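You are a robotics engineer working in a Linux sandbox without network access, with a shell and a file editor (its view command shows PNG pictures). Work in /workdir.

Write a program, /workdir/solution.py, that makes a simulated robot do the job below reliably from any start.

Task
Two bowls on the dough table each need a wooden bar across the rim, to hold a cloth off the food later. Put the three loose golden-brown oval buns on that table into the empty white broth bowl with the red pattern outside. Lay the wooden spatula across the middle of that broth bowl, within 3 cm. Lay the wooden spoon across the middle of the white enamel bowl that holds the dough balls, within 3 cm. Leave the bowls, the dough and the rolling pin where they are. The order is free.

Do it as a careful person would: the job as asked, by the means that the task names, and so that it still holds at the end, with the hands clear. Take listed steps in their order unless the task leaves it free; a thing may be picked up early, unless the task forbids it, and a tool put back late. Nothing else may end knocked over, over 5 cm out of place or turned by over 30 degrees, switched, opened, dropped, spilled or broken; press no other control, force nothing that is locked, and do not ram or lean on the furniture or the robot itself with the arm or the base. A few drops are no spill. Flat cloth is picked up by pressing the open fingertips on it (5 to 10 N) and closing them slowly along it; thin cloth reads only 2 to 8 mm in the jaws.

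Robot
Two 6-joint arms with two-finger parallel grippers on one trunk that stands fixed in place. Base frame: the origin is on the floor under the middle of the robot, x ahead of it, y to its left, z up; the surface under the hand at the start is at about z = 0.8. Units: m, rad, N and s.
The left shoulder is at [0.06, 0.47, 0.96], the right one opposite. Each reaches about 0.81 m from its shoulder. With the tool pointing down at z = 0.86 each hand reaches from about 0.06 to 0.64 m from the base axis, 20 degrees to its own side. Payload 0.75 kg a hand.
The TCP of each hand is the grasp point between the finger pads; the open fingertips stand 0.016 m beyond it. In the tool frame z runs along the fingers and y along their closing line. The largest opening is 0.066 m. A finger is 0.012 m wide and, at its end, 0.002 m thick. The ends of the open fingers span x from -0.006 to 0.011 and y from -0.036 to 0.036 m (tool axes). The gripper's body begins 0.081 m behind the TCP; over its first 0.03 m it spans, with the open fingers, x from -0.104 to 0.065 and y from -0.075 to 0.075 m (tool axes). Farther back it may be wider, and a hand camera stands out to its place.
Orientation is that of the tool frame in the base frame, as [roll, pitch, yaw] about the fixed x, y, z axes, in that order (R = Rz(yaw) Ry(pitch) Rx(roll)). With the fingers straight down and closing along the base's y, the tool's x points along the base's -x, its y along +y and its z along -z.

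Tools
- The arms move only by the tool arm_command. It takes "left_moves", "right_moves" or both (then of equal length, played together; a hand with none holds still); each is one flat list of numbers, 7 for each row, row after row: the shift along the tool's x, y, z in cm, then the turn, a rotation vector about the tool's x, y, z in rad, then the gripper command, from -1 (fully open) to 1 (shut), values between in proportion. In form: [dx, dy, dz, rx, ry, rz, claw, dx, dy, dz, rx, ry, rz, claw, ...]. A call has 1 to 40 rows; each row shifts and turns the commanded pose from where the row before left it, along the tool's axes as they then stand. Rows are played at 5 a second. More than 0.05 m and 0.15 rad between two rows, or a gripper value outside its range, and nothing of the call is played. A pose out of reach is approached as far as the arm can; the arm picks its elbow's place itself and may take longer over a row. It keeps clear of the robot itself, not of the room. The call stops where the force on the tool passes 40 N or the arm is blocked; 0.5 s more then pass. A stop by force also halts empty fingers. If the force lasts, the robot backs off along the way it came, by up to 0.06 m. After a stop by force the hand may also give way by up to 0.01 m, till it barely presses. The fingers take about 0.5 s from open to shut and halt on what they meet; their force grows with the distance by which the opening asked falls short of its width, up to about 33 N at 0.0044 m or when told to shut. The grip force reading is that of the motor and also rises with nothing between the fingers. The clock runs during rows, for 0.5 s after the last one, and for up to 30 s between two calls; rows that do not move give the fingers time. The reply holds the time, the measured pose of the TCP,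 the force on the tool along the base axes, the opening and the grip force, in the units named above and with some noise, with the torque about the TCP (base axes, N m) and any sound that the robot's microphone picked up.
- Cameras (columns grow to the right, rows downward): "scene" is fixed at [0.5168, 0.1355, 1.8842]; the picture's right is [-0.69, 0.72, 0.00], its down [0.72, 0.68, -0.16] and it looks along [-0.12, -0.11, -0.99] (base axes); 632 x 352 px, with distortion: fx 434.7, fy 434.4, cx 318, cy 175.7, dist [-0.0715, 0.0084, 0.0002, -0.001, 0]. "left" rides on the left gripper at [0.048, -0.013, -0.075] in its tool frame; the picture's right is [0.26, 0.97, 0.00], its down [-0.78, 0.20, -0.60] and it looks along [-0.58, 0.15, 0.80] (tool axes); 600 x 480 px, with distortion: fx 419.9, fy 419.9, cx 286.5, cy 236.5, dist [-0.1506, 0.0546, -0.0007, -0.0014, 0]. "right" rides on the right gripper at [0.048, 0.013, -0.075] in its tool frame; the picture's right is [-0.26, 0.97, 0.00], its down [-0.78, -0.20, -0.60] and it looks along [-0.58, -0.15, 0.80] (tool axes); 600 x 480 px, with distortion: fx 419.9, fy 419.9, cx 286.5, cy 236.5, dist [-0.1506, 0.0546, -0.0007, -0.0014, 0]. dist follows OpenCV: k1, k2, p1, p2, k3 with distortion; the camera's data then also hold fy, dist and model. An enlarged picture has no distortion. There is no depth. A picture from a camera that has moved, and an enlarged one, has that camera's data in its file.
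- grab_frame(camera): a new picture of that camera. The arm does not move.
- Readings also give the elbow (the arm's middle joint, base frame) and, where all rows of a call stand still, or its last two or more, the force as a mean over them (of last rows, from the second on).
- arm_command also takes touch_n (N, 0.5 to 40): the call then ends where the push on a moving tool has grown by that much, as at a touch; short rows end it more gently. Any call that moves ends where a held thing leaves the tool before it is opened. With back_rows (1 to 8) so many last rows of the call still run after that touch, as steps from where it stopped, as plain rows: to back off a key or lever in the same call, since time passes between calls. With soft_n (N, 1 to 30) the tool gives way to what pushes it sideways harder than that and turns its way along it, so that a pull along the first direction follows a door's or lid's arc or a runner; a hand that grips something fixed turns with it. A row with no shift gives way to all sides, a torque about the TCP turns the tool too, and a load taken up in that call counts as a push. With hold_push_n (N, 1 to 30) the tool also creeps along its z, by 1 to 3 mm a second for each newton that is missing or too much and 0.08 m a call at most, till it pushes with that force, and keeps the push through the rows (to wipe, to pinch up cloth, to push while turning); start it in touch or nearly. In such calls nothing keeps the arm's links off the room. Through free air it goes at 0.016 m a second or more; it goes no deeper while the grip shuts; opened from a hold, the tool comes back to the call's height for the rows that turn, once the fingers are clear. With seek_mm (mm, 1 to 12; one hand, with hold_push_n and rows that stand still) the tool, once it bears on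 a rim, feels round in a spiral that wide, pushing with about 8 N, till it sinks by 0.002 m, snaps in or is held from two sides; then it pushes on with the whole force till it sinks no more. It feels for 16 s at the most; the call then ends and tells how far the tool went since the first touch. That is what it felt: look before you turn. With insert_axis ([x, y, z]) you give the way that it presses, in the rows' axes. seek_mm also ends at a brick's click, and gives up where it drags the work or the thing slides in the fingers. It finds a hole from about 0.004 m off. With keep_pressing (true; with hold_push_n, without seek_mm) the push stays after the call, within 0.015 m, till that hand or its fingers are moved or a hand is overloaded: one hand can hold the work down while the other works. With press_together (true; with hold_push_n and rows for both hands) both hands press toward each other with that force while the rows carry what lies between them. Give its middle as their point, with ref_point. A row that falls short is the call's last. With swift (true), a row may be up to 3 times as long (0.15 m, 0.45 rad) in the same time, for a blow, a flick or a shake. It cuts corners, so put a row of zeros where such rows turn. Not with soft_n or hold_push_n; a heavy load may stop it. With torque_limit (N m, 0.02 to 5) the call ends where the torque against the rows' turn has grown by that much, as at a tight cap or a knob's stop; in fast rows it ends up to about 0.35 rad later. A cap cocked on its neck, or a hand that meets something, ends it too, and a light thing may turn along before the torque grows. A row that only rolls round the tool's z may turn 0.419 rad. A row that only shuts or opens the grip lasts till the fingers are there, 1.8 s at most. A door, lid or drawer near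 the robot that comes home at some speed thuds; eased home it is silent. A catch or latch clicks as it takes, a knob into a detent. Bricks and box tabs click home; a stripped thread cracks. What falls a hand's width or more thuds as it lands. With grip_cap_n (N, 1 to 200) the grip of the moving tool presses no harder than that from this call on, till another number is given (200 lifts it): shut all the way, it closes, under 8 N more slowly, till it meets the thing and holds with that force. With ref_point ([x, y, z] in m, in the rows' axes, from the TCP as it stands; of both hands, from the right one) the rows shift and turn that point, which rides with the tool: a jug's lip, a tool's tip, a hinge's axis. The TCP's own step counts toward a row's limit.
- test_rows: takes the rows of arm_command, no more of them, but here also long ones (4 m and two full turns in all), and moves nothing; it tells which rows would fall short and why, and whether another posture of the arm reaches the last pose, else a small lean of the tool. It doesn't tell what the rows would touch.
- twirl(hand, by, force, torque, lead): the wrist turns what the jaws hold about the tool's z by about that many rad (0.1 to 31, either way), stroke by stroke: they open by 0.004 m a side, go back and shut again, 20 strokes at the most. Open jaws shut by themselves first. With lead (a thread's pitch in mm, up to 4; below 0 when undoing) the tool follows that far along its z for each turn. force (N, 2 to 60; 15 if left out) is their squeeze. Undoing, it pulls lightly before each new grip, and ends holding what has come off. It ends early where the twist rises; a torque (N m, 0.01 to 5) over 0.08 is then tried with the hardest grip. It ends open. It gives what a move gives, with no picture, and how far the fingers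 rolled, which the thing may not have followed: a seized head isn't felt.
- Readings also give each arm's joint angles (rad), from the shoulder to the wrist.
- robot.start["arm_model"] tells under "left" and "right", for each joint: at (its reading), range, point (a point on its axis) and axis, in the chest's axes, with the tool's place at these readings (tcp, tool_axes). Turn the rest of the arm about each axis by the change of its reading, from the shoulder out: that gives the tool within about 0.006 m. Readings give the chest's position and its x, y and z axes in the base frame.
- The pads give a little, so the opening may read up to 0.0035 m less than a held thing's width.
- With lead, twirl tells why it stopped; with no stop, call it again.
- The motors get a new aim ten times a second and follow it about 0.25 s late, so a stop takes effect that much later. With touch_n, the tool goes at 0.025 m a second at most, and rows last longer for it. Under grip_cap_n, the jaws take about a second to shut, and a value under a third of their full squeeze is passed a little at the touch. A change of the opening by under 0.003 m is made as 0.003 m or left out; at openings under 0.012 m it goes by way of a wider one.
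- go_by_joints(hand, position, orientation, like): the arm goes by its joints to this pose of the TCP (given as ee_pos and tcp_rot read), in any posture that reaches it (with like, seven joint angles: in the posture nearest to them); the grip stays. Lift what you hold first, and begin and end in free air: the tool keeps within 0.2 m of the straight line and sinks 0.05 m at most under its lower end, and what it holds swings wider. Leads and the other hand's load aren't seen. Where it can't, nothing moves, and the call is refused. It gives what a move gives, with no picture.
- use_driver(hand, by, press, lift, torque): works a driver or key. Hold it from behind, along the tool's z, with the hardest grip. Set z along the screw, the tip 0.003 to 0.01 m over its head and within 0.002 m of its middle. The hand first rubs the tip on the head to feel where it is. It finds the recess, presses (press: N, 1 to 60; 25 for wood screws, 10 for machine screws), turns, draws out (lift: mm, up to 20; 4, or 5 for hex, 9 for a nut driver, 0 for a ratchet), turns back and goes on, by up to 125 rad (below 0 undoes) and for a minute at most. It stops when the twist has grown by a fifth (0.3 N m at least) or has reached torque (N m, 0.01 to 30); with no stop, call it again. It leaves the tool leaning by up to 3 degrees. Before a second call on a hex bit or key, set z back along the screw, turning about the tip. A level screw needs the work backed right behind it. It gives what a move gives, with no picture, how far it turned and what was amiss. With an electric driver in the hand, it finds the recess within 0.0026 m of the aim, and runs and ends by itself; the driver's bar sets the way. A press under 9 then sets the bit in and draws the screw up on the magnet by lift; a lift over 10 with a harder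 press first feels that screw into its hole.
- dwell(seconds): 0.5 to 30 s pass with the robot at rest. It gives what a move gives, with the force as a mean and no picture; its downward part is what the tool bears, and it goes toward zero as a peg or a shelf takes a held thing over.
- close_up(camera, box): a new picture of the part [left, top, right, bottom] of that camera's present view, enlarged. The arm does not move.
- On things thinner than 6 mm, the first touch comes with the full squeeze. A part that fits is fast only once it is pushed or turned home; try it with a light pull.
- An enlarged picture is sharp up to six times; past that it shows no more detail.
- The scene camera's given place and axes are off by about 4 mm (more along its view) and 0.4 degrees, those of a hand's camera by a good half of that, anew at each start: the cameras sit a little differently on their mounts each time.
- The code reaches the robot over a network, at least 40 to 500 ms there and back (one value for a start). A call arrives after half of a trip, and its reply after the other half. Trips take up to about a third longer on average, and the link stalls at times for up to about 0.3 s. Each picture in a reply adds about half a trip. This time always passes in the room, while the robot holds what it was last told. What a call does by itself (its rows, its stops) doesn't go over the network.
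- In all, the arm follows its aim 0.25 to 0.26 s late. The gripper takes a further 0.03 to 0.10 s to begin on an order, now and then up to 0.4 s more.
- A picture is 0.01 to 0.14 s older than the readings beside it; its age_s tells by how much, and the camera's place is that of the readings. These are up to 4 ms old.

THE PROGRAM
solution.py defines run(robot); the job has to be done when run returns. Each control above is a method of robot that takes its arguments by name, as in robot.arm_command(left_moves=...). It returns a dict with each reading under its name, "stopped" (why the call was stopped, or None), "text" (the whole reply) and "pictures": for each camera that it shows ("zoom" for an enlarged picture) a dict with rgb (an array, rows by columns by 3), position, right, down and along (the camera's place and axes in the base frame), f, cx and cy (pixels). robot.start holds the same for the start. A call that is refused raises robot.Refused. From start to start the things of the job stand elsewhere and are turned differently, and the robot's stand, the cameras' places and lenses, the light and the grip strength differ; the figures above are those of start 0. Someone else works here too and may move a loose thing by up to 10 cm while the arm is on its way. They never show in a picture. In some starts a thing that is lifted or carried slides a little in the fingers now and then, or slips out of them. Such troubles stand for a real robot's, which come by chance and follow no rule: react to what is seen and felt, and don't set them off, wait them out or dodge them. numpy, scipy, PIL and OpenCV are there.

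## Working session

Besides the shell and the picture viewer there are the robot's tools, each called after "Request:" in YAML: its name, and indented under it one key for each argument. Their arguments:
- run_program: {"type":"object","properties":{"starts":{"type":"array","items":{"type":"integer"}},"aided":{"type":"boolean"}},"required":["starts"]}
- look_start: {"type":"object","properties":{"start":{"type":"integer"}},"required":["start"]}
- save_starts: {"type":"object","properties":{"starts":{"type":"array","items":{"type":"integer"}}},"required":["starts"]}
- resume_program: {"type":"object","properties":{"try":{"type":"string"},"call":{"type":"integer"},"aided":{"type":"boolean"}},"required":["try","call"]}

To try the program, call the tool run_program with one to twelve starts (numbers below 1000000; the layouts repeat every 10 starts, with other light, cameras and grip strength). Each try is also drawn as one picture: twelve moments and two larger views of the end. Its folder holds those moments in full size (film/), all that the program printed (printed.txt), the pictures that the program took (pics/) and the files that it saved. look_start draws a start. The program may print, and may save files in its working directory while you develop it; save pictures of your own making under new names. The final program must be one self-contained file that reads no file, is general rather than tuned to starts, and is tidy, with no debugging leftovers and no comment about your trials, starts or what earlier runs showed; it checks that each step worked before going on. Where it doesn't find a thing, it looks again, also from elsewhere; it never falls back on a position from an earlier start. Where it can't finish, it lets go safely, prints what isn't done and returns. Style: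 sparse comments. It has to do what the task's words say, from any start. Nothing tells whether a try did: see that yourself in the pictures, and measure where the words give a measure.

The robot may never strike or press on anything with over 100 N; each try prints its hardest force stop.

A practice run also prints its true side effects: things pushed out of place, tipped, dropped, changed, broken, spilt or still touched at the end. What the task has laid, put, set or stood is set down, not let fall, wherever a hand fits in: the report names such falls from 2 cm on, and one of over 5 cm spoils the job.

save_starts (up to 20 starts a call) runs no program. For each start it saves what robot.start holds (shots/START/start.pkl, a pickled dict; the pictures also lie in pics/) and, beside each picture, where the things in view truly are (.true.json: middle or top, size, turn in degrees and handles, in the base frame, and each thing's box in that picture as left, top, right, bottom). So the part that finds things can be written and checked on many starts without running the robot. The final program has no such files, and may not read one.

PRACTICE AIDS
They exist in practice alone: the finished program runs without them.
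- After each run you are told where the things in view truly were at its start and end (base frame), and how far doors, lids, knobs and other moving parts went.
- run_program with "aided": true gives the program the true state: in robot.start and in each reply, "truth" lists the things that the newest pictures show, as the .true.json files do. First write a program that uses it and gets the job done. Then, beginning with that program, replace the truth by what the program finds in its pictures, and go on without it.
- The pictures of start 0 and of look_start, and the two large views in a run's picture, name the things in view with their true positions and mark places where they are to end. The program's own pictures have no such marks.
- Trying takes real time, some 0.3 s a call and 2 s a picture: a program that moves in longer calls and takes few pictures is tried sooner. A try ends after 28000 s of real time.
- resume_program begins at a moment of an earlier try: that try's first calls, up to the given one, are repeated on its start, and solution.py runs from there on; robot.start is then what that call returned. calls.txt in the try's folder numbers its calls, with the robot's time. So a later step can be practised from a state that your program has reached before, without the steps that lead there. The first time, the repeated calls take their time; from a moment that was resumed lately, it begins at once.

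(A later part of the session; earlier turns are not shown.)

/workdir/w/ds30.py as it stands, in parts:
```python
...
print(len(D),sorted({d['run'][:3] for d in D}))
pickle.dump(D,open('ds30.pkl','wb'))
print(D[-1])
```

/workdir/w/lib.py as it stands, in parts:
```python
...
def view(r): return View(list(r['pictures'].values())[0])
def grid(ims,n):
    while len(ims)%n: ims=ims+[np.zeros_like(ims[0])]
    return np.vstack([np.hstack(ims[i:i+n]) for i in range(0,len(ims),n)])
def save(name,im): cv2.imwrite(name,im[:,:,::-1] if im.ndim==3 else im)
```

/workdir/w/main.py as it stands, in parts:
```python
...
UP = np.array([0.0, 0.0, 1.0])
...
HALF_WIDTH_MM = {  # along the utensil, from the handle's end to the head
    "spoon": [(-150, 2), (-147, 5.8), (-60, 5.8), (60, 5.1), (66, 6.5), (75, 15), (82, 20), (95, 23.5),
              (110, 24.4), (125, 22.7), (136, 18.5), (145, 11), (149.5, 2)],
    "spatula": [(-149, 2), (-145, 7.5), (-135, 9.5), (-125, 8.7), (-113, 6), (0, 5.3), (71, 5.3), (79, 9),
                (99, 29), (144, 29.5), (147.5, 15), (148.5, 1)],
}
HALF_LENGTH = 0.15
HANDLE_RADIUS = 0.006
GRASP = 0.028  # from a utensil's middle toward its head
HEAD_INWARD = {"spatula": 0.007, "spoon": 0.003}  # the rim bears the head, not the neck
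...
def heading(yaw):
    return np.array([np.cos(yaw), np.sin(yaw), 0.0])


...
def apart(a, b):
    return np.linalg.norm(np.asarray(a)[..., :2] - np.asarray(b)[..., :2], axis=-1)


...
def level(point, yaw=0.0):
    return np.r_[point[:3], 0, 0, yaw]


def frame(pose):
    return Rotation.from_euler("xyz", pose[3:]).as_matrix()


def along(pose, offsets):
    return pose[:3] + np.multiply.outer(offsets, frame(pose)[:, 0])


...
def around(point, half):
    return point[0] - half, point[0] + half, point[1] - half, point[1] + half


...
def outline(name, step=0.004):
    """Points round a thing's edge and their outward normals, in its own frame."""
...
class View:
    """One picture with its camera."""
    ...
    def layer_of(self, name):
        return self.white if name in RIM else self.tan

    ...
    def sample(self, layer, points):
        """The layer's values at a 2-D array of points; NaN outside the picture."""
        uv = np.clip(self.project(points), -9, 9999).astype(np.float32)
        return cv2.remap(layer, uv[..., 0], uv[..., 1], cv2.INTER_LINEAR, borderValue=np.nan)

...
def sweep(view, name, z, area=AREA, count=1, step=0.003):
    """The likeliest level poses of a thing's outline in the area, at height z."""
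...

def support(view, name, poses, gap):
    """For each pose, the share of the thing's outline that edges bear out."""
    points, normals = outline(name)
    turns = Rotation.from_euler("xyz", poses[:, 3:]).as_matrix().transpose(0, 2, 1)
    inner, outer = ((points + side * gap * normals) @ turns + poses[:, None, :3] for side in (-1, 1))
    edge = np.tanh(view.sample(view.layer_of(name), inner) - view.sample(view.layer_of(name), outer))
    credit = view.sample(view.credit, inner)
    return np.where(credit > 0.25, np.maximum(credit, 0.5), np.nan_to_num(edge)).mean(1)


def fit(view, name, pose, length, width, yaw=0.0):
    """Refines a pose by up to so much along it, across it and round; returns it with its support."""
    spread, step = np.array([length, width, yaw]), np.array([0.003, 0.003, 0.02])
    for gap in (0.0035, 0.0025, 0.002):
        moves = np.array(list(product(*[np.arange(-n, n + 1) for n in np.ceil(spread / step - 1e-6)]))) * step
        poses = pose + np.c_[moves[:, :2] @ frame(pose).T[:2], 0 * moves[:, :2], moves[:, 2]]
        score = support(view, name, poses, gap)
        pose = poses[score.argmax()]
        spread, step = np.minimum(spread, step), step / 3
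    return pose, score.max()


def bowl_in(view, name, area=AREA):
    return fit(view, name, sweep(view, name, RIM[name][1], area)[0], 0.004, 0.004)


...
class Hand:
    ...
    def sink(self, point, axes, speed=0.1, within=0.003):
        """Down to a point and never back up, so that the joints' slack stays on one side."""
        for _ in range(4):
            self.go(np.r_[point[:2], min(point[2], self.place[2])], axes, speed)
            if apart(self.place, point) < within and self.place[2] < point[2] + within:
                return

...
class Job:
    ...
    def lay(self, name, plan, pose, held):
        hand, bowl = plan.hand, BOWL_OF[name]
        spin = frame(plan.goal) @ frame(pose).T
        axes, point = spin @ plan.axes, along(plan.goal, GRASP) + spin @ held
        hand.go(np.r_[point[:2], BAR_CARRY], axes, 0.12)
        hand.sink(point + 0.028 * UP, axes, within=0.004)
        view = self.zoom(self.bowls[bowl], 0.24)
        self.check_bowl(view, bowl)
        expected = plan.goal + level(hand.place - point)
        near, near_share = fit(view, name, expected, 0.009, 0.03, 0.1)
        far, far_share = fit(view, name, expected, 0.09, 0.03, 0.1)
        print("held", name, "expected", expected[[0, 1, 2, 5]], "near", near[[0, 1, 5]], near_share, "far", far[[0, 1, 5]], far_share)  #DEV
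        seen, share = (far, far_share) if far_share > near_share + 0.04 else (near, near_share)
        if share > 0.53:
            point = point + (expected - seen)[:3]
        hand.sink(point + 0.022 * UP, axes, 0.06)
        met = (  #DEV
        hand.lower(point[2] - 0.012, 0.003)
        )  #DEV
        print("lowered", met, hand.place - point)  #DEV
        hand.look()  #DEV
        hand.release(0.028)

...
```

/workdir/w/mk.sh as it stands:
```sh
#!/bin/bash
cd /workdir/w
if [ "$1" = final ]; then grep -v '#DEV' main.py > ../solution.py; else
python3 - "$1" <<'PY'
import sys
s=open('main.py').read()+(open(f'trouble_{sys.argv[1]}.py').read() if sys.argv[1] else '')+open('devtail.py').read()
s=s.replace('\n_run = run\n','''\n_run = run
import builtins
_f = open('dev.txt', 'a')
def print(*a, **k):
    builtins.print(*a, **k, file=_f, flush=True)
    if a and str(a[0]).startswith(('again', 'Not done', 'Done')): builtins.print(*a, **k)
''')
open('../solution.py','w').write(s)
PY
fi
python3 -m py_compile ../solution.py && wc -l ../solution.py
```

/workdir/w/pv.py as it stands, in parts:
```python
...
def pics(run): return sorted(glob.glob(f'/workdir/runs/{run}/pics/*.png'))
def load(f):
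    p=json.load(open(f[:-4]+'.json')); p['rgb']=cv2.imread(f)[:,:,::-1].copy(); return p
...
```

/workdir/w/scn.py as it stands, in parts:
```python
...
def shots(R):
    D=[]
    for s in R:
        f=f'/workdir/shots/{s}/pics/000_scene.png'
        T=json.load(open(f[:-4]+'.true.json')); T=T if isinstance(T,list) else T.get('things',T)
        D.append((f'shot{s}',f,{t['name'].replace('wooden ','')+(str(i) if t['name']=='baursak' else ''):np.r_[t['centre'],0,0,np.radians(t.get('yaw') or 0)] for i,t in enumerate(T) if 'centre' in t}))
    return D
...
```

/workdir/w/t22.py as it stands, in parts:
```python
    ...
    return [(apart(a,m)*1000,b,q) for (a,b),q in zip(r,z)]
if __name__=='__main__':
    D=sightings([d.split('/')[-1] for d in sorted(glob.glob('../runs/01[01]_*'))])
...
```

```bash
cd /workdir/w && cat > t30.py <<'E'
from pv import *
import pickle,os
from multiprocessing import Pool
D=pickle.load(open('ds30.pkl','rb'))
def prep(d):
    v=M.View(load(d['f'])); exp=M.level(d['exp'][:3],d['exp'][3])
    d['near']=M.fit(v,d['name'],exp,0.009,0.04,0.1); d['far']=M.fit(v,d['name'],exp,0.09,0.03,0.1)
    return d
if __name__=='__main__':
    with Pool(8) as p: D=p.map(prep,D)
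    pickle.dump(D,open('ds31.pkl','wb'))
    ims=[]
    for d in D:
        pose=d['near'][0]; t=d['true'][0]-d['tbowl']+d['bowl']; 
        al=(t-pose[:3])[:2]@M.heading(pose[5])[:2]
        p=load(d['f']); v=M.View(p)
        s=np.arange(-0.26,0.2,0.001); a=np.arange(-0.02,0.02,0.001)
        pts=M.along(pose,s)[None]+a[:,None,None]*M.frame(pose)[:,1]
        im=np.nan_to_num(v.sample(p['rgb'].astype(np.float32),pts)).astype(np.uint8).copy()
        c=int((al-0.15+0.26)/0.001); im[:8,c]=(0,0,255); im[-8:,c]=(0,0,255); im[-1]=0
        cv2.putText(im,f"{d['run'][1:3]}/{d['run'][9:]} {al*1e3:.0f} {d['near'][1]:.2f}",(300,12),0,0.4,(0,255,0))
        ims.append(im)
    save('v2.png',grid(ims,4))
E
python3 t30.py
```

```text
(no output)
```

View /workdir/w/v2.png

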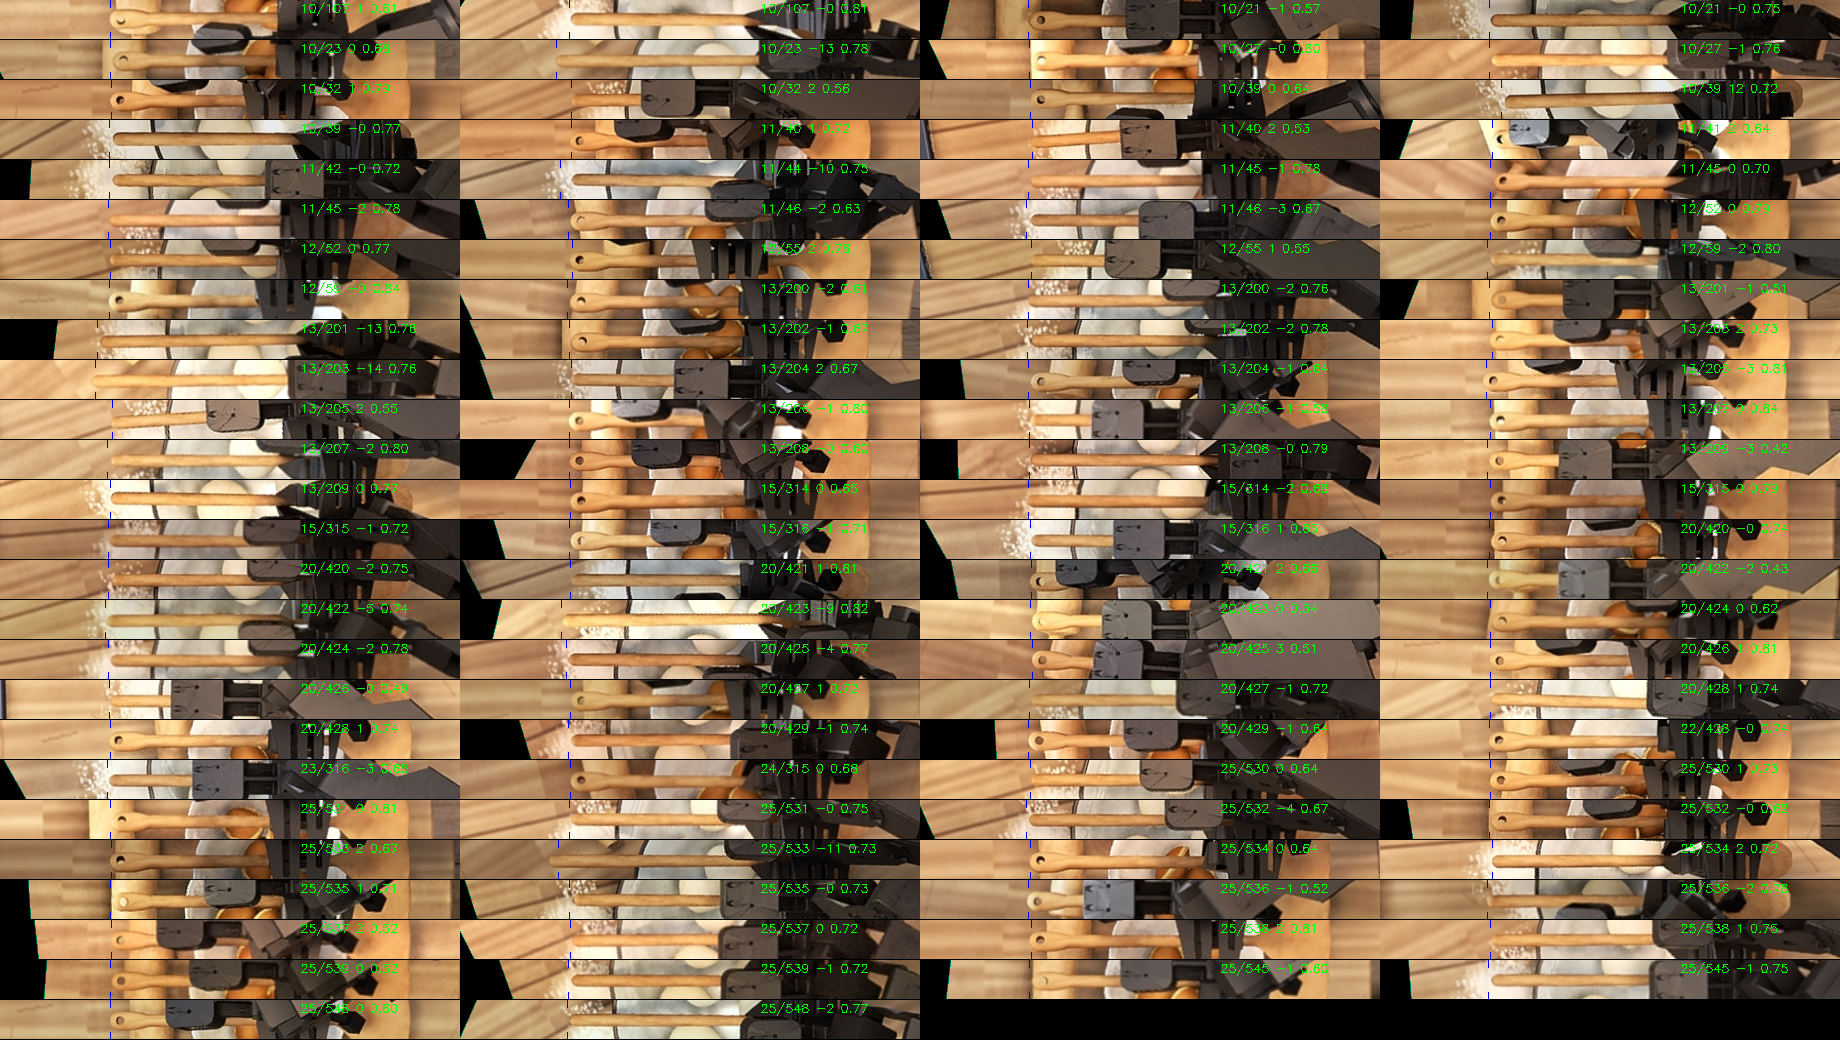

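```bash
cd /workdir/w && cat > t31.py <<'E'
from pv import *
import pickle,os
from multiprocessing import Pool
from itertools import product
D=pickle.load(open('ds31.pkl','rb'))
# the unaided pictures, with the place read off by eye
M.HALF_WIDTH_MM['stub']=[(-185,5.5),(-153,5.5)]
sup=M.support
def fitw(v,name,pose,l,w,y,k):
    M.support=lambda view,name,poses,gap: sup(view,name,poses,gap)-k*sup(view,'stub',poses,gap)
    r=M.fit(v,name,pose,l,w,y); M.support=sup; return r
def one(i):
    d=D[i]; rng=np.random.default_rng(i); v=M.View(load(d['f'])); name=d['name']
    t=d['true'][0]-d['tbowl']+d['bowl']; out=[]
    for sh in [(0,0),(0.03,0.02),(-0.03,-0.02),(0.06,0),(-0.06,0.01)]:
        exp=M.level(d['exp'][:3],d['exp'][3])
        if sh!=(0,0): exp[:2]=t[:2]+M.frame(exp)[:2,:2]@sh
        r=[]
        for k in (0,0.15,0.3,0.5):
            near=fitw(v,name,exp,0.009,0.036,0.1,k); far=fitw(v,name,exp,0.09,0.036,0.1,k)
            for p in (near,far):
                r.append([*((p[0][:3]-t)@M.frame(exp))[:2],p[1],sup(v,name,p[0][None],0.002)[0]])
        out.append(r)
    return out
if __name__=='__main__':
    with Pool(os.cpu_count()) as p: R=np.array(p.map(one,range(len(D))))
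    np.save('t31.npy',R)
E
nproc; time python3 t31.py; python3 - <<'E'
import numpy as np,pickle
R=np.load('/workdir/w/t31.npy'); D=pickle.load(open('/workdir/w/ds31.pkl','rb'))
R=R.reshape(len(D),5,4,2,4)
for j,k in enumerate((0,0.15,0.3,0.5)):
  for margin in (0.04,0.02,-1):
    near,far=R[:,:,j,0],R[:,:,j,1]
    s=np.where((far[...,2]>near[...,2]+margin)[...,None],far,near)
    e=np.hypot(s[...,0],s[...,1])*1e3; ok=s[...,3]>0.53
    print(k,margin,'used',ok.sum(0),'>15mm',((e>15)&ok).sum(0),'max',np.round(np.where(ok,e,0).max(0)),'unused but good',((e<10)&~ok).sum(0))
E
```

```text
2
Still running in the background as job /tmp/bash_jobs.1000/4af032015bd0 (pid 7008).
```

```bash
cat /tmp/bash_jobs.1000/4af032015bd0/stdout /tmp/bash_jobs.1000/4af032015bd0/stderr
```

```text
2
0 0.04 used [92 91 89 92 92] >15mm [ 0 13 13  2  3] max [13. 40. 31. 22. 22.] unused but good [10  6  5  7  6]
0 0.02 used [92 93 92 92 92] >15mm [0 5 4 2 3] max [12. 22. 22. 22. 22.] unused but good [9 6 8 7 8]
0 -1 used [92 93 92 92 92] >15mm [2 3 3 2 3] max [23. 22. 22. 22. 22.] unused but good [9 6 8 7 8]
0.15 0.04 used [92 91 90 90 90] >15mm [ 1  6 12  6  4] max [19. 26. 41. 26. 26.] unused but good [9 7 6 7 8]
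0.15 0.02 used [92 91 90 90 91] >15mm [2 4 7 6 4] max [20. 26. 41. 26. 26.] unused but good [9 8 8 7 9]
0.15 -1 used [91 91 91 91 91] >15mm [4 4 4 6 4] max [28. 26. 26. 26. 26.] unused but good [6 8 9 7 9]
0.3 0.04 used [89 86 89 87 88] >15mm [ 2 14 16  9 10] max [20. 44. 41. 57. 51.] unused but good [7 3 4 4 6]
0.3 0.02 used [89 86 89 87 88] >15mm [ 2 11 14  9 10] max [20. 83. 41. 57. 51.] unused but good [7 4 5 4 6]
0.3 -1 used [87 87 87 87 88] >15mm [10 11 11  9 10] max [82. 83. 61. 47. 43.] unused but good [4 4 6 4 7]
0.5 0.04 used [83 76 83 71 87] >15mm [ 6 22 24 16 16] max [ 92. 100.  63.  99.  50.] unused but good [4 3 3 3 5]
0.5 0.02 used [82 76 82 71 86] >15mm [ 7 21 22 16 15] max [ 92. 100.  63.  99.  50.] unused but good [3 3 4 3 5]
0.5 -1 used [75 77 79 73 86] >15mm [20 22 19 16 14] max [ 92. 100.  63.  99.  45.] unused but good [3 3 5 3 5]

real	16m41.912s
user	26m10.179s
sys	5m14.020s
```

```bash
cd /workdir/w && cat > t32.py <<'E'
from pv import *
import pickle,os
D=pickle.load(open('ds31.pkl','rb'))
# unaided pictures; truth of the end read off the overlay
EXTRA=[('026_start1013','224',-154),('026_start1003','220',-154),('026_start1007','230',-152),('026_start1018','183',-147)]
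def profile(v,name,pose,s):
    side=M.frame(pose)[:,1]; line=M.along(pose,s)
    return v.sample(v.tan,line+np.array([-0.008,-0.003,0.003,0.008])[:,None,None]*side)
def to_end(v,name,pose,theta,span=0.04):
    """slide maximising the sum of (edge - theta) over the handle's visible sides"""
    P,N=M.outline(name,0.002); k=P[:,0]<-0.06; P,N=P[k],N[k]
    slides=np.arange(-span,span+1e-6,0.002); R=M.frame(pose)
    base=M.along(pose,slides)[:,None]
    e=np.nan_to_num(np.tanh(v.sample(v.tan,base+(P-0.002*N)@R.T)-v.sample(v.tan,base+(P+0.002*N)@R.T)))
    inside=(P[None,:,0]+slides[:,None]<-0.06-span)
    return slides,((e-theta)*inside).sum(1)
rows=[]
for d in D:
    v=M.View(load(d['f'])); name=d['name']; t=d['true'][0]-d['tbowl']+d['bowl']
    far=d['far'][0]; al=lambda p:((p[:3]-t)@M.frame(p))[0]*1e3
    r=[al(d['near'][0]),al(far)]
    for th in (0.2,0.3,0.4,0.5):
        s,sc=to_end(v,name,far,th,0.03); r.append(al(far)+1e3*s[sc.argmax()])
    rows.append(r)
    if np.abs(r[1:]).max()>8: print(d['run'],name,np.round(r),'%.2f %.2f'%(d['near'][1],d['far'][1]),d['true'][1:])
rows=np.array(rows); print(np.sqrt((rows**2).mean(0)),np.abs(rows).max(0))
E
python3 t32.py
```

```text
010_start39 spoon [-12. -23.   3.   3.   3.   3.] 0.72 0.72 ('-163.0', '1')
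011_start41 spatula [-2. -2. -4. -4. -4. 28.] 0.64 0.64 ('-160.0', '2')
011_start44 spoon [10. 12. 10. 10. 10. 10.] 0.75 0.76 ('-165.0', '11')
011_start45 spatula [-0. 12.  0.  0.  0.  0.] 0.70 0.66 ('159.0', '20')
013_start201 spatula [  1.   1. -19.   3.   3.  15.] 0.51 0.51 ('-180.0', '8')
013_start202 spatula [ 1.  1. -9. -9. -9. -9.] 0.67 0.67 ('179.0', '8')
025_start532 spoon [  4. -20. -18.   2.   2.   2.] 0.67 0.66 ('-165.0', '3')
025_start533 spoon [ 11. -11. -11. -11. -11. -11.] 0.73 0.79 ('-150.0', '7')
[3.4188 3.9651 3.936  2.8955 2.8288 4.1389] [14.2622 23.0814 19.2333 10.6523 10.6523 27.7475]
```

```bash
cd /workdir/w && python3 - <<'E'
s=open('main.py').read()
old=s[s.index('def support(view'):s.index('def fit(view')]
new='''def edges(view, name, poses, gap):
    """For each pose and point of the thing's outline, how clear the edge is, and its credit where it may be hidden."""
    points, normals = outline(name)
    turns = Rotation.from_euler("xyz", poses[:, 3:]).as_matrix().transpose(0, 2, 1)
    inner, outer = ((points + side * gap * normals) @ turns + poses[:, None, :3] for side in (-1, 1))
    edge = np.tanh(view.sample(view.layer_of(name), inner) - view.sample(view.layer_of(name), outer))
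    return np.nan_to_num(edge), view.sample(view.credit, inner)


def support(view, name, poses, gap):
    """For each pose, the share of the thing's outline that edges bear out."""
    edge, credit = edges(view, name, poses, gap)
    return np.where(credit > 0.25, np.maximum(credit, 0.5), edge).mean(1)


'''
s=s.replace(old,new)
s=s.replace('''def bowl_in(view''','''def slid_to_end(view, name, pose, reach=0.036):
    """A utensil's pose, slid lengthwise till the handle ends where its edges do; for when the head is hidden."""
    slides = np.linspace(-reach, reach, 37)
    poses = np.array([np.r_[point, pose[3:]] for point in along(pose, slides)])
    edge, credit = edges(view, name, poses, 0.002)
    counted = (outline(name)[0][:, 0] + slides[:, None] < 2 * reach - HALF_LENGTH) & (credit < 0.25)
    return poses[np.argmax(((edge - 0.35) * counted).sum(1) - 30 * abs(slides))]


def bowl_in(view''')
old=s[s.index('        near, near_share = fit(view, name, expected'):s.index('        hand.sink(point + 0.022 * UP')]
print(old)
new='''        seen, share = fit(view, name, expected, 0.09, 0.039, 0.1)
        print("held", name, "expected", expected[[0, 1, 2, 5]], "near", seen[[0, 1, 5]], share, "far", slid_to_end(view, name, seen)[[0, 1, 5]], share)  #DEV
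        if share > 0.53:
            point = point + (expected - slid_to_end(view, name, seen))[:3]
'''
s=s.replace(old,new)
open('main.py','w').write(s)
E
diff main_v15.py main.py | head -70
cat > t33.py <<'E'
from pv import *
import pickle,os,time
cv2.setNumThreads(1)
from multiprocessing import Pool
D=pickle.load(open('ds31.pkl','rb'))
def one(i):
    d=D[i]; v=M.View(load(d['f'])); name=d['name']
    t=d['true'][0]-d['tbowl']+d['bowl']; out=[]
    for sh in [(0,0),(0.03,0.02),(-0.03,-0.03),(0.06,0),(-0.06,0.01)]:
        exp=M.level(d['exp'][:3],d['exp'][3])
        if sh!=(0,0): exp[:2]=t[:2]+M.frame(exp)[:2,:2]@sh
        p,share=M.fit(v,name,exp,0.09,0.039,0.1); q=M.slid_to_end(v,name,p)
        out.append([*((p[:3]-t)@M.frame(exp))[:2],*((q[:3]-t)@M.frame(exp))[:2],share])
    return out
if __name__=='__main__':
    with Pool(2) as p: R=np.array(p.map(one,range(len(D))))
    np.save('t33.npy',R)
    ok=R[...,4]>0.53
    for k in (0,2):
        e=np.hypot(R[...,k],R[...,k+1])*1e3
        print('used',ok.sum(0),'>12mm',((e>12)&ok).sum(0),'max',np.round(np.where(ok,e,0).max(0)),'rms',np.sqrt((e[ok]**2).mean()),'unused good/bad',((e<10)&~ok).sum(),((e>=10)&~ok).sum())
    for i,d in enumerate(D):
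        if e[i].max()>10 or not ok[i].all(): print(d['run'],d['name'],np.round(e[i]),np.round(R[i,:,4],2))
E
OMP_NUM_THREADS=1 OPENBLAS_NUM_THREADS=1 python3 t33.py
```

```text
        near, near_share = fit(view, name, expected, 0.009, 0.03, 0.1)
        far, far_share = fit(view, name, expected, 0.09, 0.03, 0.1)
        print("held", name, "expected", expected[[0, 1, 2, 5]], "near", near[[0, 1, 5]], near_share, "far", far[[0, 1, 5]], far_share)  #DEV
        seen, share = (far, far_share) if far_share > near_share + 0.04 else (near, near_share)
        if share > 0.53:
            point = point + (expected - seen)[:3]

251,252c251,252
< def support(view, name, poses, gap):
<     """For each pose, the share of the thing's outline that edges bear out."""
---
> def edges(view, name, poses, gap):
>     """For each pose and point of the thing's outline, how clear the edge is, and its credit where it may be hidden."""
257,258c257,263
<     credit = view.sample(view.credit, inner)
<     return np.where(credit > 0.25, np.maximum(credit, 0.5), np.nan_to_num(edge)).mean(1)
---
>     return np.nan_to_num(edge), view.sample(view.credit, inner)
> 
> 
> def support(view, name, poses, gap):
>     """For each pose, the share of the thing's outline that edges bear out."""
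>     edge, credit = edges(view, name, poses, gap)
>     return np.where(credit > 0.25, np.maximum(credit, 0.5), edge).mean(1)
272a278,286
> def slid_to_end(view, name, pose, reach=0.036):
>     """A utensil's pose, slid lengthwise till the handle ends where its edges do; for when the head is hidden."""
>     slides = np.linspace(-reach, reach, 37)
>     poses = np.array([np.r_[point, pose[3:]] for point in along(pose, slides)])
>     edge, credit = edges(view, name, poses, 0.002)
>     counted = (outline(name)[0][:, 0] + slides[:, None] < 2 * reach - HALF_LENGTH) & (credit < 0.25)
>     return poses[np.argmax(((edge - 0.35) * counted).sum(1) - 30 * abs(slides))]
> 
> 
811,814c825,826
<         near, near_share = fit(view, name, expected, 0.009, 0.03, 0.1)
<         far, far_share = fit(view, name, expected, 0.09, 0.03, 0.1)
<         print("held", name, "expected", expected[[0, 1, 2, 5]], "near", near[[0, 1, 5]], near_share, "far", far[[0, 1, 5]], far_share)  #DEV
<         seen, share = (far, far_share) if far_share > near_share + 0.04 else (near, near_share)
---
>         seen, share = fit(view, name, expected, 0.09, 0.039, 0.1)
>         print("held", name, "expected", expected[[0, 1, 2, 5]], "near", seen[[0, 1, 5]], share, "far", slid_to_end(view, name, seen)[[0, 1, 5]], share)  #DEV
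816c828
<             point = point + (expected - seen)[:3]
---
>             point = point + (expected - slid_to_end(view, name, seen))[:3]
used [92 93 92 92 92] >12mm [3 4 3 3 3] max [23. 22. 94. 22. 22.] rms 6.276557892530435 unused good/bad 39 10
used [92 93 92 92 92] >12mm [0 2 2 1 1] max [ 12.  32. 106.  32.  32.] rms 6.803064905991186 unused good/bad 40 9
011_start40 spoon [10.  9.  9.  9. 10.] [0.53 0.53 0.53 0.53 0.53]
011_start41 spatula [ 5. 32. 32. 32. 32.] [0.64 0.63 0.63 0.63 0.63]
011_start44 spoon [12. 12. 12. 12. 12.] [0.76 0.76 0.76 0.76 0.76]
013_start201 spatula [ 3. 18.  3.  3.  3.] [0.51 0.49 0.51 0.51 0.51]
013_start209 spatula [1. 1. 1. 1. 1.] [0.42 0.39 0.42 0.42 0.4 ]
015_start314 spoon [  3.   2. 106.   2.   3.] [0.68 0.66 0.61 0.66 0.68]
020_start422 spatula [1. 1. 1. 1. 1.] [0.43 0.43 0.43 0.43 0.43]
020_start423 spatula [ 96.  93.   0. 134.   5.] [0.36 0.36 0.34 0.37 0.34]
020_start425 spatula [10.  4. 10. 10. 10.] [0.51 0.54 0.52 0.52 0.52]
020_start426 spoon [2. 1. 1. 1. 0.] [0.49 0.49 0.49 0.49 0.49]
025_start533 spoon [11. 12. 12. 12. 10.] [0.79 0.78 0.79 0.79 0.78]
025_start536 spatula [1. 1. 1. 1. 1.] [0.52 0.52 0.52 0.52 0.52]
025_start537 spatula [4. 5. 5. 5. 5.] [0.52 0.53 0.53 0.53 0.52]
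025_start539 spatula [ 2.  2.  2. 15.  3.] [0.52 0.53 0.53 0.47 0.53]
```

```bash
cd /workdir/w && cat > t34.py <<'E'
from pv import *
import pickle,os,time
cv2.setNumThreads(1)
from multiprocessing import Pool
D=pickle.load(open('ds31.pkl','rb'))
SH=[(0,0),(0.02,-0.01),(0.035,0.02),(-0.035,-0.025),(0.05,0.02),(-0.06,0.01),(0.08,0)]
def one(i):
    d=D[i]; v=M.View(load(d['f'])); name=d['name']
    t=d['true'][0]-d['tbowl']+d['bowl']; out=[]
    for sh in SH:
        exp=M.level(d['exp'][:3],d['exp'][3])
        if sh!=(0,0): exp[:2]=t[:2]+M.frame(exp)[:2,:2]@sh
        out.append((exp,M.fit(v,name,exp,0.009,0.036,0.1),M.fit(v,name,exp,0.09,0.036,0.1)))
    return out
if __name__=='__main__':
    with Pool(2) as p: R=p.map(one,range(len(D)))
    pickle.dump(R,open('t34.pkl','wb'))
E
cat > t35.py <<'E'
from pv import *
import pickle
D=pickle.load(open('ds31.pkl','rb')); R=pickle.load(open('t34.pkl','rb'))
res={}
for d,r in zip(D,R):
    v=M.View(load(d['f'])); name=d['name']; t=d['true'][0]-d['tbowl']+d['bowl']
    for margin in (0.04,0.02):
      for reach in (0.036,0.046):
        for hd in (-9,0.2,0.35,9):
            es=[]
            for exp,near,far in r:
                p,share=far if far[1]>near[1]+margin else near
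                e,c=M.edges(v,name,p[None],0.002); head=e[0,M.outline(name)[0][:,0]>0.07].mean()
                if head<hd: p=M.slid_to_end(v,name,p,reach)
                es.append((M.apart(p,t)*1e3,share))
            res.setdefault((margin,reach,hd),[]).append(es)
for k,x in res.items():
    x=np.array(x); e=x[...,0]; ok=x[...,1]>0.53
    print(k,'used',ok.sum(),'>15',((e>15)&ok).sum(0),'max',np.round(np.where(ok,e,0).max(0)),'unused good/bad',((e<10)&~ok).sum(),((e>=10)&~ok).sum())
pickle.dump(res,open('t35.pkl','wb'))
E
export OMP_NUM_THREADS=1 OPENBLAS_NUM_THREADS=1; python3 t34.py; python3 t35.py
```

```text
(0.04, 0.036, -9) used 645 >15 [ 0  3  7 11  5  3  1] max [13. 17. 40. 41. 40. 22. 16.] unused good/bad 50 19
(0.04, 0.036, 0.2) used 645 >15 [0 2 2 3 2 0 1] max [11. 15. 40. 77. 40. 12. 16.] unused good/bad 54 15
(0.04, 0.036, 0.35) used 645 >15 [0 1 2 3 1 0 1] max [11. 15. 40. 77. 40. 12. 16.] unused good/bad 54 15
(0.04, 0.036, 9) used 645 >15 [0 2 1 4 1 1 1] max [11. 32. 32. 77. 32. 32. 32.] unused good/bad 54 15
(0.04, 0.046, -9) used 645 >15 [ 0  3  7 11  5  3  1] max [13. 17. 40. 41. 40. 22. 16.] unused good/bad 50 19
(0.04, 0.046, 0.2) used 645 >15 [0 2 2 1 2 1 1] max [11. 15. 40. 16. 40. 15. 16.] unused good/bad 56 13
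(0.04, 0.046, 0.35) used 645 >15 [0 1 2 1 1 1 1] max [11. 15. 40. 16. 40. 15. 16.] unused good/bad 56 13
(0.04, 0.046, 9) used 645 >15 [0 2 1 2 1 2 1] max [11. 32. 32. 32. 32. 32. 32.] unused good/bad 56 13
(0.02, 0.036, -9) used 648 >15 [0 3 4 4 4 3 1] max [12. 22. 25. 41. 22. 22. 16.] unused good/bad 56 10
(0.02, 0.036, 0.2) used 648 >15 [0 1 1 2 1 0 1] max [11. 15. 25. 77. 15. 12. 16.] unused good/bad 55 11
(0.02, 0.036, 0.35) used 648 >15 [0 0 1 2 0 0 1] max [11. 12. 25. 77. 12. 12. 16.] unused good/bad 55 11
(0.02, 0.036, 9) used 648 >15 [0 1 1 3 1 1 1] max [11. 32. 32. 77. 32. 32. 32.] unused good/bad 55 11
(0.02, 0.046, -9) used 648 >15 [0 3 4 4 4 3 1] max [12. 22. 25. 41. 22. 22. 16.] unused good/bad 56 10
(0.02, 0.046, 0.2) used 648 >15 [0 1 1 1 1 1 1] max [11. 15. 25. 16. 15. 15. 16.] unused good/bad 56 10
(0.02, 0.046, 0.35) used 648 >15 [0 0 1 1 0 1 1] max [11. 12. 25. 16. 12. 15. 16.] unused good/bad 56 10
(0.02, 0.046, 9) used 648 >15 [0 1 1 2 1 2 1] max [11. 32. 32. 32. 32. 32. 32.] unused good/bad 56 10
```

```bash
cd /workdir/w && cat > t36.py <<'E'
from pv import *
import pickle
cv2.setNumThreads(1)
from multiprocessing import Pool
D=pickle.load(open('ds31.pkl','rb')); R=pickle.load(open('t34.pkl','rb'))
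def vis(v,name,p):
    e,c=M.edges(v,name,p[None],0.002); return np.where(c>0.25,0,e).mean()
def one(i):
    d=D[i]; v=M.View(load(d['f'])); name=d['name']; t=d['true'][0]-d['tbowl']+d['bowl']; out=[]
    for exp,near,far in R[i]:
        p,share=far if far[1]>near[1]+0.02 else near
        out.append((abs((p[:3]-t)@M.frame(p))[1]*1e3,share,vis(v,name,p),0))
    for ac in (-0.075,0.075):
        exp=M.level(d['exp'][:3],d['exp'][3]); exp[:2]=t[:2]+M.frame(exp)[:2,1]*ac
        p,share=M.fit(v,name,exp,0.09,0.036,0.1); out.append((abs((p[:3]-t)@M.frame(p))[1]*1e3,share,vis(v,name,p),1))
    return out
if __name__=='__main__':
    with Pool(2) as p: X=np.array(p.map(one,range(len(D))))
    np.save('t36.npy',X); x=X.reshape(-1,4)
    good=x[:,0]<8
    for nm,m in (('good',good),('bad in range',~good&(x[:,3]==0)),('null',~good&(x[:,3]==1))):
        print(nm,m.sum(),'share',np.percentile(x[m,1],[0,1,5,50,95,99,100]),'vis',np.percentile(x[m,2],[0,1,5,50,95,99,100]))
    print(x[~good&(x[:,3]==0)])
E
export OMP_NUM_THREADS=1 OPENBLAS_NUM_THREADS=1; python3 t36.py
```

```text
good 696 share [0.3368 0.4235 0.5162 0.7246 0.8114 0.8412 0.8414] vis [0.1843 0.2184 0.2562 0.5404 0.706  0.7356 0.7547]
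bad in range 18 share [0.3601 0.3611 0.3654 0.5147 0.5291 0.531  0.5315] vis [0.1049 0.109  0.1254 0.2662 0.3118 0.3567 0.3679]
null 204 share [0.1697 0.1826 0.1974 0.321  0.4599 0.4882 0.5259] vis [0.0039 0.0102 0.0356 0.1666 0.334  0.3711 0.3839]
[[ 8.4187  0.5315  0.2712  0.    ]
 [ 9.2292  0.5278  0.2918  0.    ]
 [10.092   0.5103  0.2618  0.    ]
 [ 8.6429  0.5279  0.295   0.    ]
 [ 8.1387  0.5287  0.302   0.    ]
 [ 8.6429  0.5279  0.295   0.    ]
 [ 9.2222  0.5277  0.2917  0.    ]
 [ 8.0534  0.5272  0.3005  0.    ]
 [ 9.2361  0.4848  0.2658  0.    ]
 [ 9.1321  0.4854  0.2665  0.    ]
 [26.3073  0.3664  0.1622  0.    ]
 [31.1474  0.3687  0.129   0.    ]
 [23.5614  0.3741  0.1049  0.    ]
 [27.9188  0.3601  0.1441  0.    ]
 [ 9.2742  0.5149  0.148   0.    ]
 [ 9.4906  0.5157  0.1518  0.    ]
 [ 8.969   0.5146  0.1477  0.    ]
 [11.3988  0.4685  0.3679  0.    ]]
```

```bash
cd /workdir/w && python3 - <<'E'
s=open('main.py').read()
old=s[s.index('def slid_to_end'):s.index('def bowl_in(view')]
new='''def slid_to_end(view, name, pose, reach=0.046):
    """A utensil's pose, slid lengthwise where its head is hidden, till the handle ends where its edges do."""
    offsets, slides = outline(name)[0][:, 0], np.linspace(-reach, reach, 37)
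    poses = np.array([np.r_[point, pose[3:]] for point in along(pose, slides)])
    edge, credit = edges(view, name, poses, 0.002)
    if edge[len(slides) // 2, offsets > NECK].mean() > 0.35:
        return pose
    counted = (offsets + slides[:, None] < 2 * reach - HALF_LENGTH) & (credit < 0.25)
    return poses[np.argmax(((edge - 0.35) * counted).sum(1) - 30 * abs(slides))]


'''
s=s.replace(old,new)
s=s.replace('''GRASP = 0.028  # from a utensil's middle toward its head''','''GRASP, NECK = 0.028, 0.07  # from a utensil's middle toward its head''')
old=s[s.index('        seen, share = fit(view, name, expected, 0.09'):s.index('        hand.sink(point + 0.022 * UP')]
new='''        near, far = (fit(view, name, expected, length, 0.036, 0.1) for length in (0.009, 0.09))
        seen, share = far if far[1] > near[1] + 0.02 else near
        print("held", name, "expected", expected[[0, 1, 2, 5]], "near", seen[[0, 1, 5]], share, "far", slid_to_end(view, name, seen)[[0, 1, 5]], share)  #DEV
        if share > 0.47:
            point = point + (expected - slid_to_end(view, name, seen))[:3]
'''
s=s.replace(old,new)
open('main.py','w').write(s)
E
cat > t37.py <<'E'
from pv import *
cv2.setNumThreads(1)
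from multiprocessing import Pool
def lays(run):
    F=pics(run); out=[]
    for i,f in enumerate(F):
        if i>4 and f.endswith('_zoom.png') and F[i-1].endswith('_right.png') and F[i-2].endswith('_right.png') and F[i+1].endswith('_scene.png'): out.append((f,F[i+1]))
    return out
def one(a):
    f,g=a; p=load(f); v=M.View(p); sc=M.View(load(g))
    b=M.bowl_in(sc,M.ENAMEL)[0]; y=M.sweep(sc,'spoon',0.876,M.around(b,0.07))[0][5]
    exp=M.level(b[:3]-0.003*M.heading(y)+0.034*M.UP,y)
    near,far=(M.fit(v,'spoon',exp,l,0.036,0.1) for l in (0.009,0.09))
    seen,share=far if far[1]>near[1]+0.02 else near
    pose=M.slid_to_end(v,'spoon',seen)
    s=np.arange(-0.26,0.2,0.001); a=np.arange(-0.02,0.02,0.001)
    pts=M.along(pose,s)[None]+a[:,None,None]*M.frame(pose)[:,1]
    im=np.nan_to_num(v.sample(p['rgb'].astype(np.float32),pts)).astype(np.uint8).copy()
    im[:8,110]=(0,0,255); im[-8:,110]=(0,0,255); im[-1]=0
    cv2.putText(im,f"{f.split('/')[3][9:]} {((seen-exp)[:3]@M.frame(exp))[0]*1e3:.0f} {((pose-exp)[:3]@M.frame(exp))[0]*1e3:.0f} {share:.2f}",(290,12),0,0.4,(0,255,0))
    return im
if __name__=='__main__':
    A=[a for d in sorted(glob.glob('/workdir/runs/026_*')+glob.glob('/workdir/runs/014_*')) for a in lays(d.split('/')[-1])]
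    with Pool(2) as p: ims=p.map(one,A)
    save('v2.png',cv2.resize(grid(ims,2),None,fx=1.6,fy=1.6))
E
export OMP_NUM_THREADS=1 OPENBLAS_NUM_THREADS=1; python3 t37.py
```

```text
(no output)
```

View /workdir/w/v2.png

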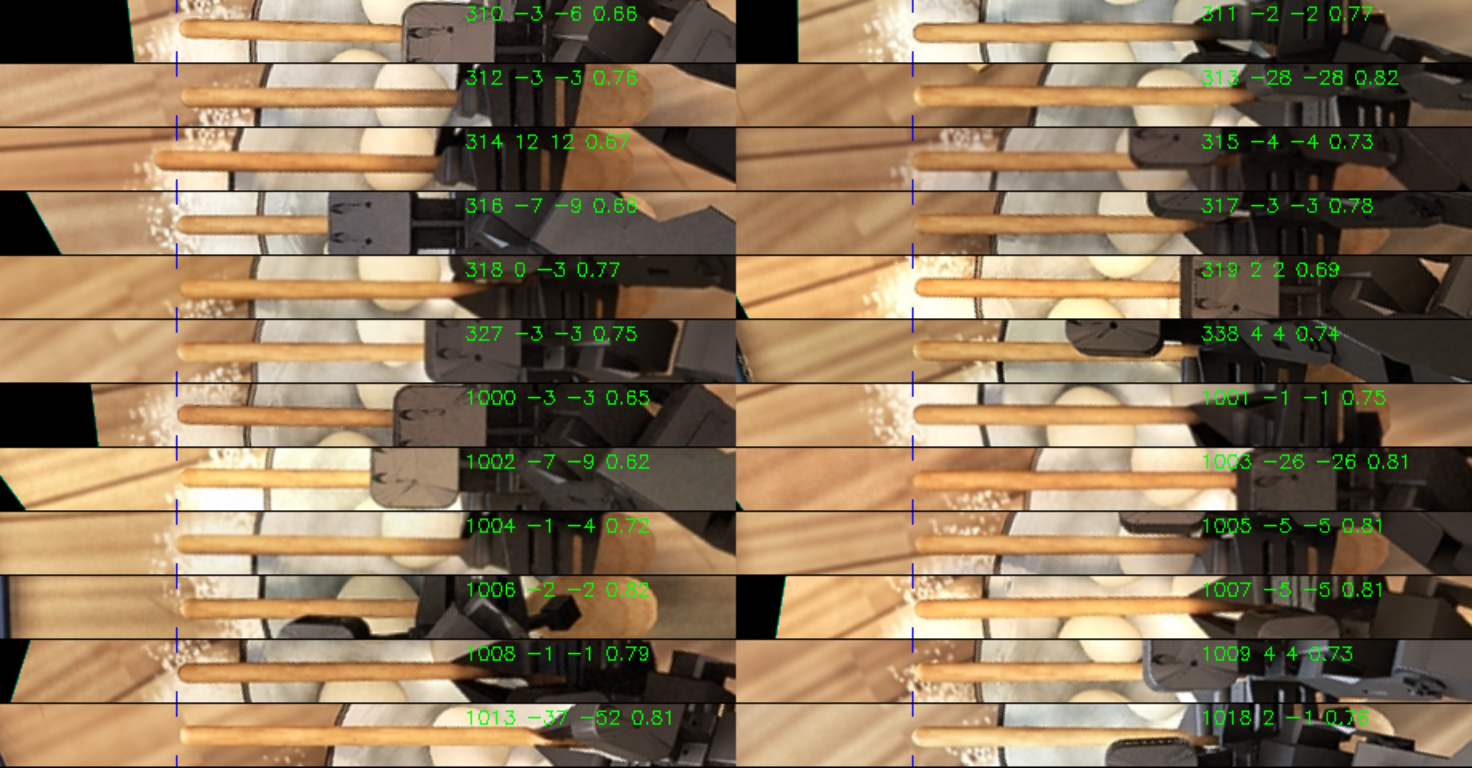

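```bash
cd /workdir/w && cat > trouble_neck.py <<'E'


_sight = Job.sight_handle
def _off(self, hand, guess, pose, slack):
    return _sight(self, hand, guess, pose, slack) + (0.022 * frame(pose)[:, 0] if slack > 0.03 else 0)
Job.sight_handle = _off
E
./mk.sh neck; sed -n 160,176p ../runs/026_start1013/calls.txt
```

```text
930 ../solution.py
160 188.6 s arm_command
161 189.4 s arm_command
162 190.3 s arm_command
163 191.1 s arm_command
164 192.0 s arm_command
165 192.8 s arm_command
166 194.2 s arm_command
167 196.1 s arm_command
168 199.5 s arm_command
169 199.7 s grab_frame
170 202.6 s close_up
171 202.9 s close_up
172 203.3 s close_up
173 203.6 s close_up
174 207.4 s arm_command
175 209.2 s arm_command
176 209.4 s grab_frame
```

Request:
resume_program:
  try: "026_start1013"
  call: 168
  aided: true

```text
start 1013: the program ran to its end; ended at 308 s after 108 calls; force stops 0; side effects: none; picture: runs/027_start1013/film.png
truly, at the start (base frame, m): baursak middle [0.389, 0.261, 0.814], turned 155.0 degrees; broth bowl middle [0.54, 0.21, 0.836], turned 7.0 degrees; baursak middle [0.355, 0.03, 0.814], turned 6.0 degrees; baursak middle [0.403, 0.139, 0.814], turned 35.0 degrees; wooden spoon middle [0.45, -0.283, 0.808], turned -180.0 degrees; enamel bowl middle [0.58, -0.01, 0.835], turned 90.0 degrees; wooden spatula middle [0.486, 0.455, 0.806], turned -180.0 degrees; chilled dough ball middle [0.537, -0.035, 0.821], turned 90.0 degrees; rolling pin middle [0.675, 0.29, 0.824], turned -90.0 degrees; chilled dough ball middle [0.58, 0.025, 0.82], turned 90.0 degrees; chilled dough ball middle [0.623, -0.035, 0.822], turned 90.0 degrees; rusk middle [0.71, 0.552, 0.813], turned 0.0 degrees; rusk middle [0.685, 0.595, 0.813],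 turned -120.0 degrees
truly, at the end (base frame, m): baursak middle [0.554, 0.197, 0.823], turned 137.0 degrees; broth bowl middle [0.537, 0.208, 0.836], turned 2.0 degrees; baursak middle [0.514, 0.193, 0.831], turned 38.0 degrees; baursak middle [0.524, 0.231, 0.826], turned -28.0 degrees; wooden spoon middle [0.669, 0.051, 0.878], turned -155.0 degrees; enamel bowl middle [0.58, -0.01, 0.835], turned 90.0 degrees; wooden spatula middle [0.542, 0.203, 0.877], turned 174.0 degrees
truly, parts that move: rusk mill crank turns from 0 (shut) to 360 (open) degrees: 0 at the start, 0 to 0 on the way, 0 at the end; wafer iron switch turns from -12 (shut) to 12 (open) degrees: -12 at the start, -12 to -12 on the way, -12 at the end; dough roller crank turns from 0 (shut) to 360 (open) degrees: -0 at the start, -0 to -0 on the way, -0 at the end
again: the spoon is out of reach
again: the spoon is out of reach
again: the spoon is out of reach
again: the spoon is out of reach
again: the spoon is out of reach
again: the spoon is out of reach
again: the spoon is out of reach
again: the spoon is out of reach
again: the spoon is out of reach
again: the spoon is out of reach
again: the spoon is out of reach
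Not done: spoon
```

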